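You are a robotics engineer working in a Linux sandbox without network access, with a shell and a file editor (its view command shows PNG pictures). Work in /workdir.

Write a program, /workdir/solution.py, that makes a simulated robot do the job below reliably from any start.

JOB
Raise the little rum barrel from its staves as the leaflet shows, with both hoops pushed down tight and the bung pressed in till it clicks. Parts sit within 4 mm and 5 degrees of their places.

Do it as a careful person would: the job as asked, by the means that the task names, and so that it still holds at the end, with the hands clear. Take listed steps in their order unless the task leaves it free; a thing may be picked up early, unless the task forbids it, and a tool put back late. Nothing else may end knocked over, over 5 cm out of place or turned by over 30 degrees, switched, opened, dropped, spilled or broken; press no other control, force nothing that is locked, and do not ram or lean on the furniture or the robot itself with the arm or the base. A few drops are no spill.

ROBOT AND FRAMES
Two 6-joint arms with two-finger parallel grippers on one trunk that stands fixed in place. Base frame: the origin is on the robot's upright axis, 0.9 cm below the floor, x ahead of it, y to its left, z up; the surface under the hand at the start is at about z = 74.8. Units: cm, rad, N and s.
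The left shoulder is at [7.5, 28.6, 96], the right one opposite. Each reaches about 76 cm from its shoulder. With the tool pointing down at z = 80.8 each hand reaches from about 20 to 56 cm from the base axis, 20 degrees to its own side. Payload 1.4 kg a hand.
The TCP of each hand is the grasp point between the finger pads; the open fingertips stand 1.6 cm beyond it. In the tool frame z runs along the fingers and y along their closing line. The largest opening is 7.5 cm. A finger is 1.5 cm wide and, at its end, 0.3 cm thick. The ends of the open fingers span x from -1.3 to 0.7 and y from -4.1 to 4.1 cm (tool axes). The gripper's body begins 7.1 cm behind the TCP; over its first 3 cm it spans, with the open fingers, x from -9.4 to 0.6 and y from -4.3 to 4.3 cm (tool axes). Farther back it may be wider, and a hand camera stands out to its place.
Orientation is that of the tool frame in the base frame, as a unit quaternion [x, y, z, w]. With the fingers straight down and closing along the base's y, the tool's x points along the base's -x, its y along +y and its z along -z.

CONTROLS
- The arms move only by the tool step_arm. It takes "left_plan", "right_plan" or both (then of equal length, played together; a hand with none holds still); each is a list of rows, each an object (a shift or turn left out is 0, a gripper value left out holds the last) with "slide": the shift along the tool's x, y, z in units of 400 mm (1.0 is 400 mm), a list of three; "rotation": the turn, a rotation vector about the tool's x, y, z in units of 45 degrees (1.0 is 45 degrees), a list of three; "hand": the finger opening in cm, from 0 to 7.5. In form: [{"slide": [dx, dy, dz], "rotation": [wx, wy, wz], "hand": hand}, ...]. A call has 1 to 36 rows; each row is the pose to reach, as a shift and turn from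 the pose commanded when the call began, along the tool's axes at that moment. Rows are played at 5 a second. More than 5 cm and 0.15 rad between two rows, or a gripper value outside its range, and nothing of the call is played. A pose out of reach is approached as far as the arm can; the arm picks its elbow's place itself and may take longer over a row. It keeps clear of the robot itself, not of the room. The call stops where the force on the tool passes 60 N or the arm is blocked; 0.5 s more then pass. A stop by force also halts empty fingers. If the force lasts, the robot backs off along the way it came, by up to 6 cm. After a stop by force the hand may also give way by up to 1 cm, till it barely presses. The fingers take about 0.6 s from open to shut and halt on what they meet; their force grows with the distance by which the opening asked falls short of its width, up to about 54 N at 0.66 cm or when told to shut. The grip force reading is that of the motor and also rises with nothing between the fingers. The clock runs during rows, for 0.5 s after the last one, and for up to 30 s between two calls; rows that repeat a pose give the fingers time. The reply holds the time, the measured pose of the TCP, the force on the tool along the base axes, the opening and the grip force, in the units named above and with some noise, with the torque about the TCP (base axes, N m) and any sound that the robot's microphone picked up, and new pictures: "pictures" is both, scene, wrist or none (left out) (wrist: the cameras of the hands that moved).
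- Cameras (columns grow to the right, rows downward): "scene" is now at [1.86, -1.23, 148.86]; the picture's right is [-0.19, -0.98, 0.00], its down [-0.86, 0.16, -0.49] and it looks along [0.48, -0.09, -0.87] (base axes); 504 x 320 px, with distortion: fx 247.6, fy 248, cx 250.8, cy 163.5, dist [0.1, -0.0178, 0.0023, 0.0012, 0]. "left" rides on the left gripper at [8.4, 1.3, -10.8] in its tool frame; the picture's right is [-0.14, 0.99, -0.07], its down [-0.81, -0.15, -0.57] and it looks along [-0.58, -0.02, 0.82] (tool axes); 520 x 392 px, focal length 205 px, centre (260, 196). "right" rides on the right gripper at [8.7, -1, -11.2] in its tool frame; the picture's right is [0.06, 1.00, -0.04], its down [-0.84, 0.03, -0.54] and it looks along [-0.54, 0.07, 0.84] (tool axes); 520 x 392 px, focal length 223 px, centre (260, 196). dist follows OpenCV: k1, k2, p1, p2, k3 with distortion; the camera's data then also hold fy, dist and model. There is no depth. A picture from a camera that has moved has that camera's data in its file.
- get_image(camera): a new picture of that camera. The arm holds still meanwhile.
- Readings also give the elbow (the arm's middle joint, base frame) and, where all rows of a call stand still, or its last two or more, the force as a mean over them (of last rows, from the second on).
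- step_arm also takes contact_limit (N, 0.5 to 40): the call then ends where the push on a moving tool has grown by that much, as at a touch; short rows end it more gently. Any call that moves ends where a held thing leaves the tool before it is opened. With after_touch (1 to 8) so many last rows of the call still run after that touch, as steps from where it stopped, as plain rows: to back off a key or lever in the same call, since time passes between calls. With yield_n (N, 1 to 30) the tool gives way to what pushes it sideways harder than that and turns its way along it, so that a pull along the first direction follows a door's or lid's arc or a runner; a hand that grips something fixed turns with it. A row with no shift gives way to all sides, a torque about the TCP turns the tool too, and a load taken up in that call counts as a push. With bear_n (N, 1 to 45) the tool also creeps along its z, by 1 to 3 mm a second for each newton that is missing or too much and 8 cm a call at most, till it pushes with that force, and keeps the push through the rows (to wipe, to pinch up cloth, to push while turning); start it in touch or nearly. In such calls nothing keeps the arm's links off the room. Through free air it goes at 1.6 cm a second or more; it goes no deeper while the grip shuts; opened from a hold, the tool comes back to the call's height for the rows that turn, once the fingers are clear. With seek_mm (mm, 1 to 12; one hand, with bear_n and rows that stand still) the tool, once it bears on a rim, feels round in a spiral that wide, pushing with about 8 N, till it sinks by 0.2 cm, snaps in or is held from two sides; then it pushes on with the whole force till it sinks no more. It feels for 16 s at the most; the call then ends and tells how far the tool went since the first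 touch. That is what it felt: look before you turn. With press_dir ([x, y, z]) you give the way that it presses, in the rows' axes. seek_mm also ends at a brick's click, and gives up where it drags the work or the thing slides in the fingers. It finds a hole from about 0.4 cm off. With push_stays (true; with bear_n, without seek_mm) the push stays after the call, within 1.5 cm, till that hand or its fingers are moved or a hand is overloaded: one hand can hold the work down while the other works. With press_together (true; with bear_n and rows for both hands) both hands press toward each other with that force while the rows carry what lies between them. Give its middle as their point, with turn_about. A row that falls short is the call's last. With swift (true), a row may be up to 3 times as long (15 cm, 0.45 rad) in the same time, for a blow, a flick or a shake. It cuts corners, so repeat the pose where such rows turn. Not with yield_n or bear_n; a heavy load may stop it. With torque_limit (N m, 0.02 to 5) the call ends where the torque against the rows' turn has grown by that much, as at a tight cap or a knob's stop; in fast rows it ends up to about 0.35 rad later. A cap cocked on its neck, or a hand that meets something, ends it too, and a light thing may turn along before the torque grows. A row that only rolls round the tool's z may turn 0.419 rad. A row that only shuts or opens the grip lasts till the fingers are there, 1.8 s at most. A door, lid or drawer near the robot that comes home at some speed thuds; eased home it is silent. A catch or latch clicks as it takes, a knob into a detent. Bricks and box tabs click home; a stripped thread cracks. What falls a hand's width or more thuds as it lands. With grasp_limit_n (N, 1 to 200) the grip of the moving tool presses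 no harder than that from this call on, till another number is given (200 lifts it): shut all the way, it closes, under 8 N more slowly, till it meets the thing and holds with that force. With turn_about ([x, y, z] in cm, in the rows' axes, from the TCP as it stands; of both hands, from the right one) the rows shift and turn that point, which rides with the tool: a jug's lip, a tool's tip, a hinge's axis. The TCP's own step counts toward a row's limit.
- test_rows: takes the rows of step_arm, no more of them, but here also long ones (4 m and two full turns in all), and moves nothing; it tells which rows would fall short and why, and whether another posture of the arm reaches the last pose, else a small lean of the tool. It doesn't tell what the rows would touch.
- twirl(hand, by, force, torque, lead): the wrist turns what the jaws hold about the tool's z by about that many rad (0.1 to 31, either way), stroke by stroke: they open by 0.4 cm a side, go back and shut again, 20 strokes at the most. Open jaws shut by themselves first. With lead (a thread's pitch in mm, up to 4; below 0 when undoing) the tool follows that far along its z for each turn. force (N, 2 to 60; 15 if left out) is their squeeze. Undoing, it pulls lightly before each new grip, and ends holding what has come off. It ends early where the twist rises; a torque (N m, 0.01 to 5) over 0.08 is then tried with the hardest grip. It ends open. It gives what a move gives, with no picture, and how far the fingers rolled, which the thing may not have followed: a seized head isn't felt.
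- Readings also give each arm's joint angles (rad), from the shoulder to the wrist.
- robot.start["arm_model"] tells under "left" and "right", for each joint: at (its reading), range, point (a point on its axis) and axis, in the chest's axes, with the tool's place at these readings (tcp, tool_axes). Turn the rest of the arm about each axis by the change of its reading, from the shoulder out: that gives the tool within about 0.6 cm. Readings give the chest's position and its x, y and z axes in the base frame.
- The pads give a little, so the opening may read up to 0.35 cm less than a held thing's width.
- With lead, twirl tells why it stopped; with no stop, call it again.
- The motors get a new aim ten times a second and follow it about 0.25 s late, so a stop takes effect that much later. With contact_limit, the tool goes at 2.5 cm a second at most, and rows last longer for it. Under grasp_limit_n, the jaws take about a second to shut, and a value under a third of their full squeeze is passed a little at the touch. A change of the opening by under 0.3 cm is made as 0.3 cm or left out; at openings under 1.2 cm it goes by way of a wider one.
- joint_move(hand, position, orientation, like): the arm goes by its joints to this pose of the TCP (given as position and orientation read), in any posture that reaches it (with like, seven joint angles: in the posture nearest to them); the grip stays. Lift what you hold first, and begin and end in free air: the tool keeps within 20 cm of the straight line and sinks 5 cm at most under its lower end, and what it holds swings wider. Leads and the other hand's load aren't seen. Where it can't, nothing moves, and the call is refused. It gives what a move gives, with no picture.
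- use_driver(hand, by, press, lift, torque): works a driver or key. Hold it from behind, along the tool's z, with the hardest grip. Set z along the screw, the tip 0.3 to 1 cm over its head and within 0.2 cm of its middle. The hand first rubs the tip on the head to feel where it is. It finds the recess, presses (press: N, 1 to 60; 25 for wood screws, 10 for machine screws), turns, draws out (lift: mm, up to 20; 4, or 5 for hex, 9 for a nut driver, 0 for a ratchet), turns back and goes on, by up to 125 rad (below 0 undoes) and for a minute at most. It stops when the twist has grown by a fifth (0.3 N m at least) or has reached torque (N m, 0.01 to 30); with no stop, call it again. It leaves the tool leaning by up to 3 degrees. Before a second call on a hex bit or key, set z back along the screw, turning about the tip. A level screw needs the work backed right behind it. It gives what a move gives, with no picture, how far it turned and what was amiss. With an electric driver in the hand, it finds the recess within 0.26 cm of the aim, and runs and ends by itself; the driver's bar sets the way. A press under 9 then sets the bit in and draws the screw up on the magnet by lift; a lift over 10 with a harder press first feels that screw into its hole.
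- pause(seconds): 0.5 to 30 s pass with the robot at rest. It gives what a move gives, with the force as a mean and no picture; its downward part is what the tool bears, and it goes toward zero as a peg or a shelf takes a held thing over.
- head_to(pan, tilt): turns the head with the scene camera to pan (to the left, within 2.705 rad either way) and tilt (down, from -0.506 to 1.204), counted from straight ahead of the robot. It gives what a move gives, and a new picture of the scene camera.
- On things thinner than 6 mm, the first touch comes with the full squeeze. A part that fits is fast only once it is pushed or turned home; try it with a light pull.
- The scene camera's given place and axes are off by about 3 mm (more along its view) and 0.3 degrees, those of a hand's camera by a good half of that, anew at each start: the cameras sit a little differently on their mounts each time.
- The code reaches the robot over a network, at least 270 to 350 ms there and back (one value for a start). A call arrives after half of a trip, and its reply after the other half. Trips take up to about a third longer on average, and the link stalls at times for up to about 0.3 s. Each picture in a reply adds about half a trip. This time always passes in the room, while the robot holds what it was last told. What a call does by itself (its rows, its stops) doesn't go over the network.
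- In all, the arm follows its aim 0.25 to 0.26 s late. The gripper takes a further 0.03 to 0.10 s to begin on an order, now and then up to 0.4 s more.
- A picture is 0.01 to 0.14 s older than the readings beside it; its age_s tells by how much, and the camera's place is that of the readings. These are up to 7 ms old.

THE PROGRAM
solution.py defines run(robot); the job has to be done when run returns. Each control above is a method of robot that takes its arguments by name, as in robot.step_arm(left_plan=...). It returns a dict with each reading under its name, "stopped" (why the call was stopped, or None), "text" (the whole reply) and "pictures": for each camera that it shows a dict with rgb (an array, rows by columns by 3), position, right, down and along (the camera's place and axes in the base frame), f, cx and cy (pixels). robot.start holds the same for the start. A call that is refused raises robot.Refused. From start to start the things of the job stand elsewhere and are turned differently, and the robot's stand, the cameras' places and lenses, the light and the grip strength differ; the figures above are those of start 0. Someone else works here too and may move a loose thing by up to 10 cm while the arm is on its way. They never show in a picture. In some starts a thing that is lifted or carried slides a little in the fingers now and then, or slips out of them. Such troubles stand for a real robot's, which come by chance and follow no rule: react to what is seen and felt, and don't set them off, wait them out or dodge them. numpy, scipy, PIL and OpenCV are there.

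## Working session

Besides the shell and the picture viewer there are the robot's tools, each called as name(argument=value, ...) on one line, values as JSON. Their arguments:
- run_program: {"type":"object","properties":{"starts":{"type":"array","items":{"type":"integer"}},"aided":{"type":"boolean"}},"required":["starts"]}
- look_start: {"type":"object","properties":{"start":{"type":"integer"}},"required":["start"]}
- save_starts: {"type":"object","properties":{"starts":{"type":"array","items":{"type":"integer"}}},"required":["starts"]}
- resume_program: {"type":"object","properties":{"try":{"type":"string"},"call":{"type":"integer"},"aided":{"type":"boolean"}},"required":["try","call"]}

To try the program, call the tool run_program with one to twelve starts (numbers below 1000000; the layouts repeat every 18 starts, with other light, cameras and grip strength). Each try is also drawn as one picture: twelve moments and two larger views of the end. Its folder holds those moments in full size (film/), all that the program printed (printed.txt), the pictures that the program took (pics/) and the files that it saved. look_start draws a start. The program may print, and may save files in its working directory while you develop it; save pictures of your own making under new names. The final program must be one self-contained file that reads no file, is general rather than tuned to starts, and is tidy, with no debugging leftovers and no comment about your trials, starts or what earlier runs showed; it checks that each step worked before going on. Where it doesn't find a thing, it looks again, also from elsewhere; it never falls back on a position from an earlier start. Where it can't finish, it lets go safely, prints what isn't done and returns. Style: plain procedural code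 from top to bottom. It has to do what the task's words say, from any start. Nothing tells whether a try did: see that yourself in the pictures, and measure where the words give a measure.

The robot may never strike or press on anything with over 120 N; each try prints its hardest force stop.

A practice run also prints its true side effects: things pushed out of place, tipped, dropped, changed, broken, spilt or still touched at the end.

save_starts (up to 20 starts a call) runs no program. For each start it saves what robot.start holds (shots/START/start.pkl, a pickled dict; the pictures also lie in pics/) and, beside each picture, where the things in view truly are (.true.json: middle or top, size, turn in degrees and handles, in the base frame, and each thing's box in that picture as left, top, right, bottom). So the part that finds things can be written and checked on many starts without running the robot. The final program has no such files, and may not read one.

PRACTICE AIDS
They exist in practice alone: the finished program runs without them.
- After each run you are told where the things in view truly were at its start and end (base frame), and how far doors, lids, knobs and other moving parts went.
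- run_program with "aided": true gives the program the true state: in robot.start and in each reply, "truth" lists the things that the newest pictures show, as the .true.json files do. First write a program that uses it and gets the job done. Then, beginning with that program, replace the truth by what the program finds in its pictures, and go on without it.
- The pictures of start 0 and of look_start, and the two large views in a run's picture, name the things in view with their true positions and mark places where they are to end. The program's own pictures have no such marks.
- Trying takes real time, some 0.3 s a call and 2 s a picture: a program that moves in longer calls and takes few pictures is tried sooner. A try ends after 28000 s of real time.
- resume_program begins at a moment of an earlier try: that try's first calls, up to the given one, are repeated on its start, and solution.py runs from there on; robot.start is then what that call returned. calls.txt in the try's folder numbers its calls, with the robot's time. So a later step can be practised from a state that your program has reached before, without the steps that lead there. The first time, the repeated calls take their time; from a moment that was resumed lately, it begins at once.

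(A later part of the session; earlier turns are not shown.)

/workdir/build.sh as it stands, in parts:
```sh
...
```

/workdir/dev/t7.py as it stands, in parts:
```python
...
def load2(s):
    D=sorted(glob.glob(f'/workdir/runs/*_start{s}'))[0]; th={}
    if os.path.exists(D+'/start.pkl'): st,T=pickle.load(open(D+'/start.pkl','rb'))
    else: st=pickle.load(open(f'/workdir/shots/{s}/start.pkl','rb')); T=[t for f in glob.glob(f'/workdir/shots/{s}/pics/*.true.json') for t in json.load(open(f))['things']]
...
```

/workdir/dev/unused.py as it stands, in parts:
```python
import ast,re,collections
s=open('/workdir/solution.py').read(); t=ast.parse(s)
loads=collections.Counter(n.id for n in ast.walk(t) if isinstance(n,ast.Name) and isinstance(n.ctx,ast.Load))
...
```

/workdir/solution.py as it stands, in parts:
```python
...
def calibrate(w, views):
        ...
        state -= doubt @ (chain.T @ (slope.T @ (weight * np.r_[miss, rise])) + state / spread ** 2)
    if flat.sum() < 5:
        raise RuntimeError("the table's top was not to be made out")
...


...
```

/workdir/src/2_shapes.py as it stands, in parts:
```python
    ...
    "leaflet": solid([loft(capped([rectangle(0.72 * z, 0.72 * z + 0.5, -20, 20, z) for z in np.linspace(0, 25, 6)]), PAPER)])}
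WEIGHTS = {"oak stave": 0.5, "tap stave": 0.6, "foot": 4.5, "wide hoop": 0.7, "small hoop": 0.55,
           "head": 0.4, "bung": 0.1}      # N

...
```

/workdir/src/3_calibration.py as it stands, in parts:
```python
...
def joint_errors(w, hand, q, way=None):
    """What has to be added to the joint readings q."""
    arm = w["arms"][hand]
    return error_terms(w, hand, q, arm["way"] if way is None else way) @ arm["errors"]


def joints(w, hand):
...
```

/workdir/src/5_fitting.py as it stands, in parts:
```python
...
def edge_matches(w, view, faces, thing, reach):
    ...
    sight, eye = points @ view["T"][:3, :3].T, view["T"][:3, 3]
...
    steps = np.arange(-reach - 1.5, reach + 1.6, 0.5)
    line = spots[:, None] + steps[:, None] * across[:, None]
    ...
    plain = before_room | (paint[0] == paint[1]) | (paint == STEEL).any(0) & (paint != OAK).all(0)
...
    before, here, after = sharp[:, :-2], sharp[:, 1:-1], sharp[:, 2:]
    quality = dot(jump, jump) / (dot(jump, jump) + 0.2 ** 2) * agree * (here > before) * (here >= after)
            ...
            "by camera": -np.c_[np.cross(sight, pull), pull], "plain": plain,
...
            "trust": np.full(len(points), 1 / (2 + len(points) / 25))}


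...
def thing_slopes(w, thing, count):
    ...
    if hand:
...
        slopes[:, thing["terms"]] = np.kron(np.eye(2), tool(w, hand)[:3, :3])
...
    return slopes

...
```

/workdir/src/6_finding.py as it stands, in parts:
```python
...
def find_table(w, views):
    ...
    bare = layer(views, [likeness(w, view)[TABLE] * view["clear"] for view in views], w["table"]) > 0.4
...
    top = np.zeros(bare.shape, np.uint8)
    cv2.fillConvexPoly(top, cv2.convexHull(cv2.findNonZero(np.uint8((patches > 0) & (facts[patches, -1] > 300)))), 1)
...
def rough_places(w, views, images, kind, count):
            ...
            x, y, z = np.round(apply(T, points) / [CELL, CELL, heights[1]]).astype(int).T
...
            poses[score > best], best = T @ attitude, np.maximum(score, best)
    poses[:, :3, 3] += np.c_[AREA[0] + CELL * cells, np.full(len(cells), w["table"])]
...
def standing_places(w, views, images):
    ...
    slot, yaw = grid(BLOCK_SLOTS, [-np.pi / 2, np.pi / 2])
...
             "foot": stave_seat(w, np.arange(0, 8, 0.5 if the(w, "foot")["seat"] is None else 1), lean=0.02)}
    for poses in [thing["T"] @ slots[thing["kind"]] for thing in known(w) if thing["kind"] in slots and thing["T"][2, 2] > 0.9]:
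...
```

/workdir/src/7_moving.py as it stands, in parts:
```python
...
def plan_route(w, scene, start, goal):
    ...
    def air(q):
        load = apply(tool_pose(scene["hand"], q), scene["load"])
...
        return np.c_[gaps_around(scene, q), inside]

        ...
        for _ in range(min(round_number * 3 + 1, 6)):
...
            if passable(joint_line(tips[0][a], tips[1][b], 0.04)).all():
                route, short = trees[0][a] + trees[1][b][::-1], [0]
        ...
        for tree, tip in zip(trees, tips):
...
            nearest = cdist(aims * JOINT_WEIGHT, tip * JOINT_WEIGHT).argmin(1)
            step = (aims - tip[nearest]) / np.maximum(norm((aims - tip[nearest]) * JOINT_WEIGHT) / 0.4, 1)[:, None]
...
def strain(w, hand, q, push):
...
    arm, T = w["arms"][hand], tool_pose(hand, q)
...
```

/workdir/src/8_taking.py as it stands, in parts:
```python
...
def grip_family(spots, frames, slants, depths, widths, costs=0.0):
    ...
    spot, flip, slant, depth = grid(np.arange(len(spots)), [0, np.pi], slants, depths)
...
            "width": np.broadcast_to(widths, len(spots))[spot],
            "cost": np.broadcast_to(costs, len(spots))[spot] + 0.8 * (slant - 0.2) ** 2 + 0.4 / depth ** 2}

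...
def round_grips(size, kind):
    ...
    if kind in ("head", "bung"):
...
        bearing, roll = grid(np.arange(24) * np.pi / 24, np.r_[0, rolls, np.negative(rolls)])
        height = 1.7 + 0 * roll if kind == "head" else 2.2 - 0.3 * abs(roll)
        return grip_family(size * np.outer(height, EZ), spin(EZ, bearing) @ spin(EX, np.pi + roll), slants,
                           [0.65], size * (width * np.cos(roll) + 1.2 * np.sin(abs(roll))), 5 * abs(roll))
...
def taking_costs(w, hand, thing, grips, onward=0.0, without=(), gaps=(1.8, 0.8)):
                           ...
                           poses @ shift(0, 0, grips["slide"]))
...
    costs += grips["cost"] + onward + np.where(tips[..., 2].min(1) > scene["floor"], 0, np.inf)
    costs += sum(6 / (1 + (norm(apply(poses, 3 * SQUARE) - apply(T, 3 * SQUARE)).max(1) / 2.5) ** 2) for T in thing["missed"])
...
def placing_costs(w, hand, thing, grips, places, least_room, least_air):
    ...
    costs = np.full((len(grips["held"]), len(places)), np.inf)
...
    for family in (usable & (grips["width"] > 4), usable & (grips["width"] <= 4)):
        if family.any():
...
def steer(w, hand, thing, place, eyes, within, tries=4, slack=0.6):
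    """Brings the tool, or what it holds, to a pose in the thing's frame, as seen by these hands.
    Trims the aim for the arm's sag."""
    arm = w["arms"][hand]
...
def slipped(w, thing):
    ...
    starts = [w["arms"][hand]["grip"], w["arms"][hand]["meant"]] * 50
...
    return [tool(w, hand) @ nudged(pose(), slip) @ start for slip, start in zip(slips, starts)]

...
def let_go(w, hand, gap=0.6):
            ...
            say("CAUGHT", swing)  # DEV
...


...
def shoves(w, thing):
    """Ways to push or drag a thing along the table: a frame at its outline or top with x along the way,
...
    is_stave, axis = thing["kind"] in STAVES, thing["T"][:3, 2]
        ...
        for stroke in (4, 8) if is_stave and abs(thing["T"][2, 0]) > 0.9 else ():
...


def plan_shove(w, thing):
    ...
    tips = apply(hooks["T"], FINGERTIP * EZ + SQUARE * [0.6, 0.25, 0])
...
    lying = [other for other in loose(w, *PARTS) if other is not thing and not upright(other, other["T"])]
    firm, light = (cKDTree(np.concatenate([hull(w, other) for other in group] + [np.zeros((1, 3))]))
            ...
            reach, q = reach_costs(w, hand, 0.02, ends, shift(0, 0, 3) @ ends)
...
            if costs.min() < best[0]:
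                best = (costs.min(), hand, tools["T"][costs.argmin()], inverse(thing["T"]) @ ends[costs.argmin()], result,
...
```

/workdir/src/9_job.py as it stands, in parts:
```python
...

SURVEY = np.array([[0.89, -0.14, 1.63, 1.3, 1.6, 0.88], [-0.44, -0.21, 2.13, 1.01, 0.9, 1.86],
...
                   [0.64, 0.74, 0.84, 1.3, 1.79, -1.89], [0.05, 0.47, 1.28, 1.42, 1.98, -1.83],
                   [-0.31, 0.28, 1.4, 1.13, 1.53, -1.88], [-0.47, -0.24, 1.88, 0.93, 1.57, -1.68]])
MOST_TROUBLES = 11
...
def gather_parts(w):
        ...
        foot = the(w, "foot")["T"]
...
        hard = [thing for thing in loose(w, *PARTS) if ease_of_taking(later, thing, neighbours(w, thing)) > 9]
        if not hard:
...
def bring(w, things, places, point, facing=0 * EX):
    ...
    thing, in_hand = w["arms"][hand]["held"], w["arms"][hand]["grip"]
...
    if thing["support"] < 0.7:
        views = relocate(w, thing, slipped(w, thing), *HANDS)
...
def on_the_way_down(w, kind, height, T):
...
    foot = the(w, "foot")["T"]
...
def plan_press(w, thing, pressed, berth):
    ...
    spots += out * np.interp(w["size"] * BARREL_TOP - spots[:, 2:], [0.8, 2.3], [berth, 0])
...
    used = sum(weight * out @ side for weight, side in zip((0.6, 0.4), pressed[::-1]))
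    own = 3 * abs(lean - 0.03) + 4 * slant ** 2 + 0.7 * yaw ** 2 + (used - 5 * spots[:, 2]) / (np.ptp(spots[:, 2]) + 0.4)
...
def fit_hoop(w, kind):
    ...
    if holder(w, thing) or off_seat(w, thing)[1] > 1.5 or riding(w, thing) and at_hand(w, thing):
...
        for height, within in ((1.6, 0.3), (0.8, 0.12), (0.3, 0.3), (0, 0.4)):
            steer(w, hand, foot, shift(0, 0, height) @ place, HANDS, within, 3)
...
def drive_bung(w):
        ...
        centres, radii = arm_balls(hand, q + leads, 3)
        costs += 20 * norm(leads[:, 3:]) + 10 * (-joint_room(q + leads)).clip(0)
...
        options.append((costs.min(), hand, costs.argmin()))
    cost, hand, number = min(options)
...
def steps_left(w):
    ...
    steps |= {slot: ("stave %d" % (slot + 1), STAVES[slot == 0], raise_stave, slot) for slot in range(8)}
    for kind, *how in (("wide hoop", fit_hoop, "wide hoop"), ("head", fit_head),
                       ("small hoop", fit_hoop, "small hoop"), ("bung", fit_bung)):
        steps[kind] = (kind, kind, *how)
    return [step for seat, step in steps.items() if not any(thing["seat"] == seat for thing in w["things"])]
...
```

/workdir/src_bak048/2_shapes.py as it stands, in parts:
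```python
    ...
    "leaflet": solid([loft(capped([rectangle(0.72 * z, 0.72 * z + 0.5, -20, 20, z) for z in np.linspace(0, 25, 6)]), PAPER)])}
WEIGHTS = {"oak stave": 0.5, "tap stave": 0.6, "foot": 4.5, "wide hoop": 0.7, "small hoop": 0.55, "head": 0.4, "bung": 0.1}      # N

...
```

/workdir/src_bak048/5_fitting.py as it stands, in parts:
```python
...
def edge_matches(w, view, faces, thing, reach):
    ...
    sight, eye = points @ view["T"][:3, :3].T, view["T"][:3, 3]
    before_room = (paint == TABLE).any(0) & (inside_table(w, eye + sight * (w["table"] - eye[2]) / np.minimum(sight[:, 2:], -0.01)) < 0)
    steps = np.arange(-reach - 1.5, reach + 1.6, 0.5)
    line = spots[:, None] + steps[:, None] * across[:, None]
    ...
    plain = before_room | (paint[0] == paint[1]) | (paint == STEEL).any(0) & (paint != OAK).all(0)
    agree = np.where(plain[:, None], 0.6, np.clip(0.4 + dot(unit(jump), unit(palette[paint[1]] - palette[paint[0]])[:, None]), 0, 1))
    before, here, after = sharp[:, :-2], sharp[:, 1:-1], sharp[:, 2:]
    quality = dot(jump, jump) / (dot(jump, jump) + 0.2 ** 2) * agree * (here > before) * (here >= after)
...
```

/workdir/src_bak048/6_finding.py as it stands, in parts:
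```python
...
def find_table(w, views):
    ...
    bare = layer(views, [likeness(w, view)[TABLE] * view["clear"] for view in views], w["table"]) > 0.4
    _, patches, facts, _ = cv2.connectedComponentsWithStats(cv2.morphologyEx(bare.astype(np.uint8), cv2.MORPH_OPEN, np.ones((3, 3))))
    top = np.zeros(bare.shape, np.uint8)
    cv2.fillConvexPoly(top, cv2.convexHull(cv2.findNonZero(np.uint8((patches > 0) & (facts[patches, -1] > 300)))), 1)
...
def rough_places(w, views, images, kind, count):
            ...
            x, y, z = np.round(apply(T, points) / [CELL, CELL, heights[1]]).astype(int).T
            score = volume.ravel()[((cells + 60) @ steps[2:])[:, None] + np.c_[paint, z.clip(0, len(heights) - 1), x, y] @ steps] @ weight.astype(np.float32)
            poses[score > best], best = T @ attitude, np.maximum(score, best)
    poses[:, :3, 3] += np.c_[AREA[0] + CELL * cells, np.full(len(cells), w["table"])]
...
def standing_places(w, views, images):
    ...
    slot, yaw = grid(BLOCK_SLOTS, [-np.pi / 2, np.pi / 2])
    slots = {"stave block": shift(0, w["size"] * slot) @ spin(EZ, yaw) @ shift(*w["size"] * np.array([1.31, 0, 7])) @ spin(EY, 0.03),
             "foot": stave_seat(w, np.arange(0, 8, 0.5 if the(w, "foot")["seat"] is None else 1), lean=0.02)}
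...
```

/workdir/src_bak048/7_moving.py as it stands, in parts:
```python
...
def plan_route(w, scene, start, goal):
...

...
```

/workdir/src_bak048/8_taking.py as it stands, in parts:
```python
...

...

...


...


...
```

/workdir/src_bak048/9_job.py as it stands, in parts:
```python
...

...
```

```bash
cd /workdir && cat > dev/wrap.py <<'EOF'
"""wraps long lines, AST unchanged"""
import glob, ast, re, io, tokenize
LIM=130
def wrap_file(f):
    src=open(f).read(); before=ast.dump(ast.parse(src)); skip=set()
    while True:
        lines=src.split('\n')
        todo=[i for i,l in enumerate(lines) if len(l)>LIM and not l.endswith('# DEV') and l not in skip]
        if not todo: break
        i=todo[0]; L=lines[i]
        stack=[]; cands=[]; prev=None
        for t in tokenize.generate_tokens(io.StringIO(src).readline):
            if t.start[0]>i+1: break
            if t.start[0]==i+1 and stack and prev and prev.end[0]==i+1 and t.type not in (tokenize.NL,tokenize.COMMENT):
                kind=None
                if prev.string==',': kind=0
                elif t.string=='for': kind=-0.5
                elif t.string in('if','else','and','or'): kind=0.3
                elif t.string in '@+-*/' and L[t.start[1]-1]==' ' and L[t.end[1]]==' ': kind=0.6
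                if kind is not None:
                    col=t.start[1]; ind=stack[-1]+1
                    if col<=LIM+1 and ind+len(L)-col<=LIM and col>ind+12:
                        cands.append((len(stack)+kind-col/300,col,ind))
            if t.type==tokenize.OP and t.string in '([{': stack.append(t.start[1])
            if t.type==tokenize.OP and t.string in ')]}': stack.pop()
            prev=t
        if not cands: skip.add(L); print('CANNOT',L); continue
        _,col,ind=min(cands)
        lines[i]=L[:col].rstrip()+'\n'+' '*ind+L[col:]
        print(lines[i]); src='\n'.join(lines)
    assert ast.dump(ast.parse(src))==before
    open(f,'w').write(src)
for f in sorted(glob.glob('/workdir/src/*.py')): wrap_file(f)
EOF
cat > dev/t1.py <<'EOF'
exec(open('/workdir/dev/ed.py').read())
sub('''            "trust": np.full(''','''            "spots": spots,  # DEV
            "trust": np.full(''')
sub('''WEIGHTS = {"oak stave": 0.5, "tap stave": 0.6, "foot": 4.5, "wide hoop": 0.7, "small hoop": 0.55, "head": 0.4, "bung": 0.1}      # N''',
'''WEIGHTS = {"oak stave": 0.5, "tap stave": 0.6, "foot": 4.5, "wide hoop": 0.7, "small hoop": 0.55,
           "head": 0.4, "bung": 0.1}      # N''')
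sub('''    before_room = (paint == TABLE).any(0) & (inside_table(w, eye + sight * (w["table"] - eye[2]) / np.minimum(sight[:, 2:], -0.01)) < 0)
''','''    behind = eye + sight * (w["table"] - eye[2]) / np.minimum(sight[:, 2:], -0.01)
    before_room = (paint == TABLE).any(0) & (inside_table(w, behind) < 0)
''')
sub('''    agree = np.where(plain[:, None], 0.6, np.clip(0.4 + dot(unit(jump), unit(palette[paint[1]] - palette[paint[0]])[:, None]), 0, 1))
''','''    due = unit(palette[paint[1]] - palette[paint[0]])
    agree = np.where(plain[:, None], 0.6, np.clip(0.4 + dot(unit(jump), due[:, None]), 0, 1))
''')
sub('''        arm = w["arms"][hand]
        slopes[:, thing["terms"]] = np.kron(np.eye(2), tool(w, hand)[:3, :3])
        slopes[:, ARM_TERMS[hand]] = jacobian(hand, joints(w, hand), thing["T"][:3, 3]) @ error_terms(w, hand, arm["read"], arm["way"])
''','''        terms = error_terms(w, hand, w["arms"][hand]["read"], w["arms"][hand]["way"])
        slopes[:, thing["terms"]] = np.kron(np.eye(2), tool(w, hand)[:3, :3])
        slopes[:, ARM_TERMS[hand]] = jacobian(hand, joints(w, hand), thing["T"][:3, 3]) @ terms
''')
sub('''    _, patches, facts, _ = cv2.connectedComponentsWithStats(cv2.morphologyEx(bare.astype(np.uint8), cv2.MORPH_OPEN, np.ones((3, 3))))
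''','''    bare = cv2.morphologyEx(bare.astype(np.uint8), cv2.MORPH_OPEN, np.ones((3, 3)))
    _, patches, facts, _ = cv2.connectedComponentsWithStats(bare)
''')
sub('''            score = volume.ravel()[((cells + 60) @ steps[2:])[:, None] + np.c_[paint, z.clip(0, len(heights) - 1), x, y] @ steps] @ weight.astype(np.float32)
''','''            offsets = np.c_[paint, z.clip(0, len(heights) - 1), x, y] @ steps
            score = volume.ravel()[((cells + 60) @ steps[2:])[:, None] + offsets] @ weight.astype(np.float32)
''')
sub('''    slots = {"stave block": shift(0, w["size"] * slot) @ spin(EZ, yaw) @ shift(*w["size"] * np.array([1.31, 0, 7])) @ spin(EY, 0.03),
''','''    in_slot = shift(*w["size"] * np.array([1.31, 0, 7])) @ spin(EY, 0.03)
    slots = {"stave block": shift(0, w["size"] * slot) @ spin(EZ, yaw) @ in_slot,
''')
sub('''        inside = inside_table(w, apply(tool_pose(scene["hand"], q), scene["load"]).mean(1)) - 1 if len(scene["load"]) else np.full(len(q), 3.0)
''','''        load = apply(tool_pose(scene["hand"], q), scene["load"])
        inside = inside_table(w, load.mean(1)) - 1 if len(scene["load"]) else np.full(len(q), 3.0)
''')
sub('''            a, b = np.unravel_index(np.argmin(apart + w["dice"].uniform(0, 9, (len(apart), 1)) + w["dice"].uniform(0, 9, len(apart.T))), apart.shape)
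''','''            drawn = apart + w["dice"].uniform(0, 9, (len(apart), 1)) + w["dice"].uniform(0, 9, len(apart.T))
            a, b = np.unravel_index(drawn.argmin(), apart.shape)
''')
sub('''            aims = w["dice"].choice(tip, 30) + w["dice"].normal([0, -0.5, 0, 0, 0, 0], 1 / JOINT_WEIGHT, (30, 6)) * w["dice"].uniform(0.05, 0.7, (30, 1))
            aims = aims.clip(JOINT_LOW + 0.15, JOINT_HIGH - 0.15)
''','''            roots, ways = w["dice"].choice(tip, 30), w["dice"].normal([0, -0.5, 0, 0, 0, 0], 1 / JOINT_WEIGHT, (30, 6))
            aims = (roots + ways * w["dice"].uniform(0.05, 0.7, (30, 1))).clip(JOINT_LOW + 0.15, JOINT_HIGH - 0.15)
''')
sub('''    """How far the soft joints' commands have to lead them, to push so with the fingertips, or with a held thing that they also bear."""''',
'''    """How far the soft joints' commands have to lead them, to push so with the fingertips or with a held thing."""''')
sub('''    T = (shift(*np.transpose(spots)) @ frames)[spot] @ spin(EZ, flip) @ spin(EY, -slant) @ shift(0.3 * depth, 0, depth - FINGERTIP)
    return {"T": T, "held": T, "slide": 0 * depth, "width": np.broadcast_to(widths, len(spots))[spot], "span": np.max(widths) + 0 * depth,
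''','''    fingers = spin(EZ, flip) @ spin(EY, -slant) @ shift(0.3 * depth, 0, depth - FINGERTIP)
    T = (shift(*np.transpose(spots)) @ frames)[spot] @ fingers
    return {"T": T, "held": T, "slide": 0 * depth, "span": np.max(widths) + 0 * depth,
            "width": np.broadcast_to(widths, len(spots))[spot],
''')
sub('''        width, rolls, slants = (3.12, [0.2], []) if kind == "head" else (2.52, [0.35, 0.62, 0.72], [-1.1, -0.82, 0.42, 0.7, 0.9, 1.1])
''','''        width, rolls = (3.12, [0.2]) if kind == "head" else (2.52, [0.35, 0.62, 0.72])
        slants = [-0.55, -0.28, 0, 0.28, 0.55] + [-1.1, -0.82, 0.42, 0.7, 0.9, 1.1] * (kind == "bung")
''')
sub('''spin(EX, np.pi + roll), [-0.55, -0.28, 0, 0.28, 0.55] + slants,''','''spin(EX, np.pi + roll), slants,''')
sub('''    tips = apply(poses, FINGERTIP * EZ + SQUARE * [0.45, 0.5, 0] + SQUARE * EY * np.where(grips["slide"], grips["span"], grips["width"])[:, None, None] / 2)
''','''    apart = np.where(grips["slide"], grips["span"], grips["width"])[:, None, None]
    tips = apply(poses, FINGERTIP * EZ + SQUARE * [0.45, 0.5, 0] + SQUARE * EY * apart / 2)
''')
sub('''    usable = by_upper_end(grips) if upright(thing, places) else grips["cost"] < grips["cost"].min() + (1.2 if thing["kind"] in PASSED_ON else 9)
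''','''    worst = grips["cost"].min() + (1.2 if thing["kind"] in PASSED_ON else 9)
    usable = by_upper_end(grips) if upright(thing, places) else grips["cost"] < worst
''')
sub('''    """Brings the tool, or what it holds, to a pose in the thing's frame, as seen by these hands. Trims the aim for the arm's sag."""''',
'''    """Brings the tool, or what it holds, to a pose in the thing's frame, as seen by these hands.
    Trims the aim for the arm's sag."""''')
sub('''    slips = w["dice"].normal(0, [0.12, 0.2, 0.06, 0.5, 0.1, 0.5], (100, 6)) * np.interp(np.arange(100), [0, 15, 45, 100], [0, 1.5, 1.5, 3.5])[:, None]
''','''    scales = np.interp(np.arange(100), [0, 15, 45, 100], [0, 1.5, 1.5, 3.5])
    slips = w["dice"].normal(0, [0.12, 0.2, 0.06, 0.5, 0.1, 0.5], (100, 6)) * scales[:, None]
''')
sub('''            glide(w, hand, *start @ shift(0, 0, FINGERTIP - np.linspace(0, 1.5, 8)) @ spin(EY, swing * np.tile([1, -1], 4)) @ shift(0, 0, -FINGERTIP),
                  start @ shift(0, 0, -3.5))
''','''            rocking = shift(0, 0, FINGERTIP - np.linspace(0, 1.5, 8)) @ spin(EY, swing * np.tile([1, -1], 4))
            glide(w, hand, *start @ rocking @ shift(0, 0, -FINGERTIP), start @ shift(0, 0, -3.5))
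''')
sub('''    """Ways to push or drag a thing along the table: a frame at its outline or top with x along the way, the stroke, and its pose then."""''',
'''    """Ways to push or drag a thing along the table: a frame at its outline or top with x along the way,
    the stroke, and the thing's pose then."""''')
sub('''            yield frame @ shift(1, 0, points[norm(points[:, :2]) < 1.5, 2].max()), stroke, shift(*stroke * frame[:3, 0]) @ thing["T"]
''','''            top = points[norm(points[:, :2]) < 1.5, 2].max()
            yield frame @ shift(1, 0, top), stroke, shift(*stroke * frame[:3, 0]) @ thing["T"]
''')
sub('''    hooks["T"][:, :3, 3] += np.c_[-np.repeat(back, len(tips) // len(back)), 0 * tips[:, 0, 0], 0.3 + np.ptp(tips[..., 2], axis=1) / 2] - tips.mean(1)
''','''    back = np.repeat(back, len(tips) // len(back))
    hooks["T"][:, :3, 3] += np.c_[-back, 0 * back, 0.3 + np.ptp(tips[..., 2], axis=1) / 2] - tips.mean(1)
''')
sub('''            costs = taking_costs(w, hand, thing, tools, cost + with_air(scene_for(w, hand, 0, [thing], True), q, reach, 0.1), gaps=[0])[0]
''','''            onward = cost + with_air(scene_for(w, hand, 0, [thing], alone=True), q, reach, 0.1)
            costs = taking_costs(w, hand, thing, tools, onward, gaps=[0])[0]
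''')
sub('''SURVEY = np.array([[0.89, -0.14, 1.63, 1.3, 1.6, 0.88], [-0.44, -0.21, 2.13, 1.01, 0.9, 1.86], [-0.42, -0.06, 1.89, 1.3, 1.41, -0.33],
                   [0.9, 0.15, 1.86, 0.75, 2.32, -1.83], [0.64, 0.74, 0.84, 1.3, 1.79, -1.89], [0.05, 0.47, 1.28, 1.42, 1.98, -1.83],
''','''SURVEY = np.array([[0.89, -0.14, 1.63, 1.3, 1.6, 0.88], [-0.44, -0.21, 2.13, 1.01, 0.9, 1.86],
                   [-0.42, -0.06, 1.89, 1.3, 1.41, -0.33], [0.9, 0.15, 1.86, 0.75, 2.32, -1.83],
                   [0.64, 0.74, 0.84, 1.3, 1.79, -1.89], [0.05, 0.47, 1.28, 1.42, 1.98, -1.83],
''')
sub('''        later = w | {"things": w["things"] + [{"kind": "tap stave", "T": foot @ stave_seat(w, slot, out=0.5)} for slot in range(8)]}
''','''        barrel = [{"kind": "tap stave", "T": foot @ stave_seat(w, slot, out=0.5)} for slot in range(8)]
        later = w | {"things": w["things"] + barrel}
''')
sub('''    views = take_posts(w, hand, hovering(thing, places[number]) @ inverse(in_hand), places[number] @ inverse(in_hand), point, facing)
''','''    first, last = np.array([hovering(thing, places[number]), places[number]]) @ inverse(in_hand)
    views = take_posts(w, hand, first, last, point, facing)
''')
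sub('''    """Poses, level, tilted or cocked and turned as this one, of a part between its place on the barrel and this height above it."""''',
'''    """Level, tilted and cocked poses, turned as this one, of a part between its place and this height above it."""''')
sub('''    tools = shift(*spots.T) @ spin(EZ, bearing) @ spin(EY, np.pi + lean) @ spin(EX, slant) @ spin(EZ, yaw) @ shift(0, 0, -FINGERTIP)
''','''    turns = spin(EZ, bearing) @ spin(EY, np.pi + lean) @ spin(EX, slant) @ spin(EZ, yaw)
    tools = shift(*spots.T) @ turns @ shift(0, 0, -FINGERTIP)
''')
sub('''        hand, _, place = bring(w, [thing], shift(0, 0, w["size"] * BARREL_TOP - 0.5) @ spin(EZ, np.arange(0, 6.2, 0.26)), BARREL_TOP * EZ)
''','''        places = shift(0, 0, w["size"] * BARREL_TOP - 0.5) @ spin(EZ, np.arange(0, 6.2, 0.26))
        hand, _, place = bring(w, [thing], places, BARREL_TOP * EZ)
''')
sub('''        costs += 20 * norm(leads[:, 3:]) + 10 * (-joint_room(q + leads)).clip(0) + 0.3 * (radii - body_gaps(centres)).max(1, initial=0)
''','''        costs += 20 * norm(leads[:, 3:]) + 10 * (-joint_room(q + leads)).clip(0)
        costs += 0.3 * (radii - body_gaps(centres)).max(1, initial=0)
''')
sub('''    for kind, *how in (("wide hoop", fit_hoop, "wide hoop"), ("head", fit_head), ("small hoop", fit_hoop, "small hoop"), ("bung", fit_bung)):
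''','''    for kind, *how in (("wide hoop", fit_hoop, "wide hoop"), ("head", fit_head),
                       ("small hoop", fit_hoop, "small hoop"), ("bung", fit_bung)):
''')
EOF
python dev/t1.py && python dev/wrap.py
```

```text
    depth, paint = (column.reshape(2, -1)
                    for column in first_hits(view, faces, np.r_[spots - 0.3 * across, spots + 0.3 * across]))
        sums += [shown * np.where(clear, like, 0.3)[:, :-100] @ weight, shown @ weight, dot(outline, like[:, -100:]),
                 outline.sum(1)]
        poses = pose(spin(tries[:, :3] * spread[:3])[:, :3, :3] @ thing["T"][:3, :3],
                     thing["T"][:3, 3] + tries[:, 3:] * spread[3:])
    same, turned = (settle(w, views, {"kind": "oak stave", "T": thing["T"] @ turn}, others, (4, 2, 2), ANY_WAY / 3)
                    for turn in BOTH_WAYS)
        brass = np.where(oak, np.minimum(2 * glints - 0.5, 0.5),
                         np.clip(5 * (warmth - 0.3), -1, bare * (inside_table(w, behind) > 2)))
    return np.concatenate([part.min(-1, initial=3.0)
                           for part in np.split(np.array([things, rest]) - radii, [len(BALL_MARGIN)], -1)]).T
        away = [end.min() + care * (end - end.min()) + 4 * norm((q - at) * JOINT_WEIGHT)[:, None]
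                for end, at in zip(ends, (start, goal))]
                  bear_n=float(np.clip(-unit(way)[2] * force, 1, 45)), push_stays=True,
                  press_dir=(unit(way) @ aim[:3, :3]).tolist())
    bearing, slope, distance, roll, aside = grid(np.arange(0, 6.2, 0.35), slopes, distances, np.arange(0, 6.2, 0.4),
                                                 [-0.35, 0, 0.35])
LEADING_POINTS = {kind: SQUARE * [0.5, 1.8, 0] + [-1.1, 0, -STAVE_END] if kind in STAVES
                  else 0.6 * SHAPES[kind]["radius"] * SQUARE
                            spin(EZ, roll) @ spin(EY, way * np.pi / 2), [-0.6, -0.3, 0, 0.25, 0.5, 0.75, 1.0],
                            [0.42, 0.55, 0.7, 0.9, 1.4],
                                [-0.4, -0.1, 0.2, 0.5, 0.8], [0.8, 1.4], size * (outside - inside),
                                0.01 * (z + 2) ** 2 + 3 * abs(roll)))
    families.append(scoop_family(rims @ spin(EX, way * np.pi / 2) @ spin(EZ, -np.pi / 2), [-0.1, 0.1, 0.3], [0.4, 0.55, 0.7],
                                 size * 1.3, 5.2))
    families.append(scoop_family(rims @ spin(EX, way * np.pi / 2) @ spin(EZ, np.pi / 2), [-0.1, 0.1, 0.3], [0.35, 0.5],
                                 size * 1.3, 5.2))
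            onward = {hand: np.minimum(placing[hand], (passing[hand] + onward[OTHER[hand]][grips["firm"], None]).min(0))
                      for hand in HANDS}
    firm, light = (cKDTree(np.concatenate([hull(w, other) for other in group] + [np.zeros((1, 3))]))
                   for group in (known(w, thing, *lying), lying))
        cost = sum(weight * np.isfinite(tree.query(swept, distance_upper_bound=0.4)[0]).any(1).mean()
                   for weight, tree in ((12, firm), (4, light)))
        cost += sum(np.isfinite(scene["points"].query(point + far * unit(sight), distance_upper_bound=0.8)[0])
                    for far in range(3, 13))
    bearing, lean, slant, yaw = grid(np.arange(0, 6.2, 0.26), [-0.1, 0, 0.1, 0.2], np.arange(-0.45, 0.5, 0.15),
                                     np.arange(-0.9, 1, 0.3))
```

```bash
cd /workdir && ./build.sh final && python dev/unused.py; awk 'length>130' solution.py | wc -l; wc -l solution.py; grep -n "DEV\|say(\|snap(\|dbg\|traceback" solution.py; cat dev/m1.py | head -40; diff <(cat src_bak048/*.py) <(cat src/*.py) | grep -c '^[<>]'
```

```text
undefined set()
once ['ij', 'down', 'along', 'position', 'cx', 'cy', 'rotation', 'meant', 'nearest']
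0
2607 solution.py
exec(open('/workdir/dev/mock.py').read())
VERB=sys.argv[1]=='v'; _s2=say; OUT=[]
def say(*a):
    if a[0] in('shove','set down'): OUT.append(a[0][:3]+':'+a[1][:4]+('%d,%d'%tuple(a[2][:2])))
    if a[0]=='pass': OUT.append('p')
    if a[0]=='TROUBLE': OUT.append('[%s %s]'%(a[1],'/'.join(a[3][2:])))
    if a[0]=='SNAP' and a[1].startswith('step'): OUT.append('|'+(a[1][-1] if 'stave' in a[1] else a[1][5:9]))
    _s2(*a)
_p=print
def print(*a,**k):
    if a[0]!='Trouble:': _p(*a,**k)
for s in map(int,sys.argv[2:]):
    w,th=mock_world(s); t=time.time(); OUT.clear()
    MOST_TROUBLES=3; build(w); OUT.append([x[0] for x in steps_left(w)][:1])
    print(s,'%.0fs'%(time.time()-t),w['robot'].calls,*OUT,flush=True)
183
```

```bash
cd /workdir && cat dev/mock.py | head -12; cat dev/ld.py | head -30; (timeout 280 python dev/m1.py q 5 11 > /tmp/m_a.txt 2>&1 &) ; timeout 280 python dev/m1.py q 3 6; sleep 20; cat /tmp/m_a.txt
```

```text
exec(open('/workdir/dev/ld.py').read())
# kinematic stand-in: the arms go exactly where they are aimed, looks confirm everything
class Mock:
    class Refused(Exception): pass
    def __init__(s,w): s.w=w; s.rows=0; s.calls=0; s.width=0
    def reply(s,h,q,op=None):
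        r=dict(stopped=None,text='',pictures={}); s.calls+=1
        for k,a in s.w['arms'].items():
            T=tool_pose(k,q if k==h else a['read']); r[k+'_position']=T[:3,3]; r[k+'_orientation']=Rotation.from_matrix(T[:3,:3]).as_quat()
            r[k+'_opening']=op if k==h and op is not None else a['opening']; r[k+'_wrist_force']=[0,0,0]
        return r
    def step_arm(s,left_plan=None,right_plan=None,**k):
import glob,pickle,sys,time,types
for _f in sorted(glob.glob('/workdir/src/*.py'))+['/workdir/dev/hooks.py']: exec(compile(open(_f).read(),_f,'exec'))
np.set_printoptions(precision=2,suppress=True,linewidth=170)
def load(D):
    st,log=pickle.load(open(f'/workdir/runs/{D}/log.pkl','rb'))
    w=new_world(types.SimpleNamespace(start=st)); views=[]; th={}
    for l in log:
        note_readings(w,l['r'])
        if l['r'].get('pictures'):
            views.append(new_view(w,l['h'],l['r']['pictures'][l['h']]))
            for t in l['r']['truth']: th[t['name'],tuple(t['centre'])]=t
    return w,views,list(th.values())
SS=[0,1,2,5,8,9,11,12,13,14,16,17]
def overlay(w,view,things,sc=3,crop=None,reach=2):
    im=cv2.resize(view['rgb'][...,::-1],None,fx=sc,fy=sc,interpolation=cv2.INTER_CUBIC); F=faces_in_view(w,view,things)
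    for t in things:
        m=edge_matches(w,view,F,t,reach)
        if m:
            ok=(m['quality']*(abs(m['offset'])<1)).max(1)>.15
            for p,o in zip(m['spots'],ok): cv2.circle(im,tuple(np.round(((p+.5)*sc-.5)*4).astype(int)),4,(0,255,0) if o else (255,0,255),-1,cv2.LINE_8,2)
    if crop is not None:
        c=pixels(view,apply(inverse(view['T']),crop[0]))*sc; im=cv2.getRectSubPix(im,crop[1],tuple(np.round(c)+.5))
    return im
def sheet(ims,cols,name='/workdir/pics/m.png'):
    h=max(i.shape[0] for i in ims);w_=max(i.shape[1] for i in ims)
    M=np.zeros((h*((len(ims)+cols-1)//cols),w_*cols,3),np.uint8)
    for k,i in enumerate(ims): M[h*(k//cols):h*(k//cols)+i.shape[0],w_*(k%cols):w_*(k%cols)+i.shape[1]]=i
    cv2.imwrite(name,M)
KIND={'barrel foot':'foot','barrel head':'head','barrel bung':'bung'}
def from_truth(w,t):
3 68s 491 |foot set:oak 34,-42 |1 |2 |3 p |4 p p |5 p p |6 p p |7 p |8 p |wide |head |smal |bung []
6 75s 543 |foot set:tap 41,44 set:head47,-46 p set:oak 27,20 |1 p |2 p p |3 p |4 p |5 p |6 p |7 p |8 p p |wide |head |smal |bung []
5 73s 540 |foot set:oak 38,-45 set:oak 51,-22 |1 p p p |2 p |3 p p |4 p p |5 p |6 p |7 p |8 p |wide |head |smal |bung []
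11 60s 444 |foot set:head33,40 |1 |2 |3 p |4 p |5 p |6 p |7 |8 p p |wide |head |smal |bung []
```

```bash
cd /workdir && cat > dev/t2.py <<'EOF'
import glob,json,pickle,sys,types,time
src=open('/workdir/solution.py').read().replace('    if flat.sum() < 5:','    print("flat",flat.sum(),end=" ")\n    if flat.sum() < 5:')
exec(src)
for k,D in enumerate(sorted(glob.glob('/workdir/runs/04[678]_start*'))):
    try: st,_=pickle.load(open(D+'/start.pkl','rb'))
    except Exception: continue
    w=new_world(types.SimpleNamespace(start=st)); views=[]
    for f in sorted(glob.glob(D+'/pics/0[0-3]?_*t.json')):
        n,h=f.split('/')[-1][:-5].split('_')
        if not 0<int(n)<=38: continue
        p=json.load(open(f)); p['rgb']=cv2.imread(f[:-4]+'png')[...,::-1]
        note_readings(w,dict(text='',pictures={h:p})); views.append(new_view(w,h,p))
    if not views: continue
    calibrate(w,views)
    if k%12==0:
        t=time.time(); find_table(w,views); find_size(w,views); find_things(w,views,KINDS); take_stock(w,views); print(D,len(known(w)),len(KINDS),round(w['size'],3),round(time.time()-t))
EOF
timeout 560 python dev/t2.py
```

```text
flat 1676 /workdir/runs/046_start100 17 17 0.995 16
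flat 1434 flat 830 flat 1033 flat 1521 flat 1066 flat 1430 flat 1584 flat 2129 flat 909 flat 437 flat 1628 flat 1399 /workdir/runs/047_start102 17 17 0.942 15
flat 1764 flat 1175 flat 637 flat 1056 flat 1534 flat 427 flat 1641 flat 1364 flat 787 flat 670 flat 1142 flat 2071 /workdir/runs/048_start113 17 17 1.044 14
flat 926 flat 1358 flat 1566 flat 1663 flat 1041 flat 623 flat 860 
```

```bash
cd /workdir && sed -i 's/if flat.sum() < 5:/if flat.sum() < 10:/' src/3_calibration.py && ./build.sh final && cp solution.py final049.py
```

```text
(no output)
```

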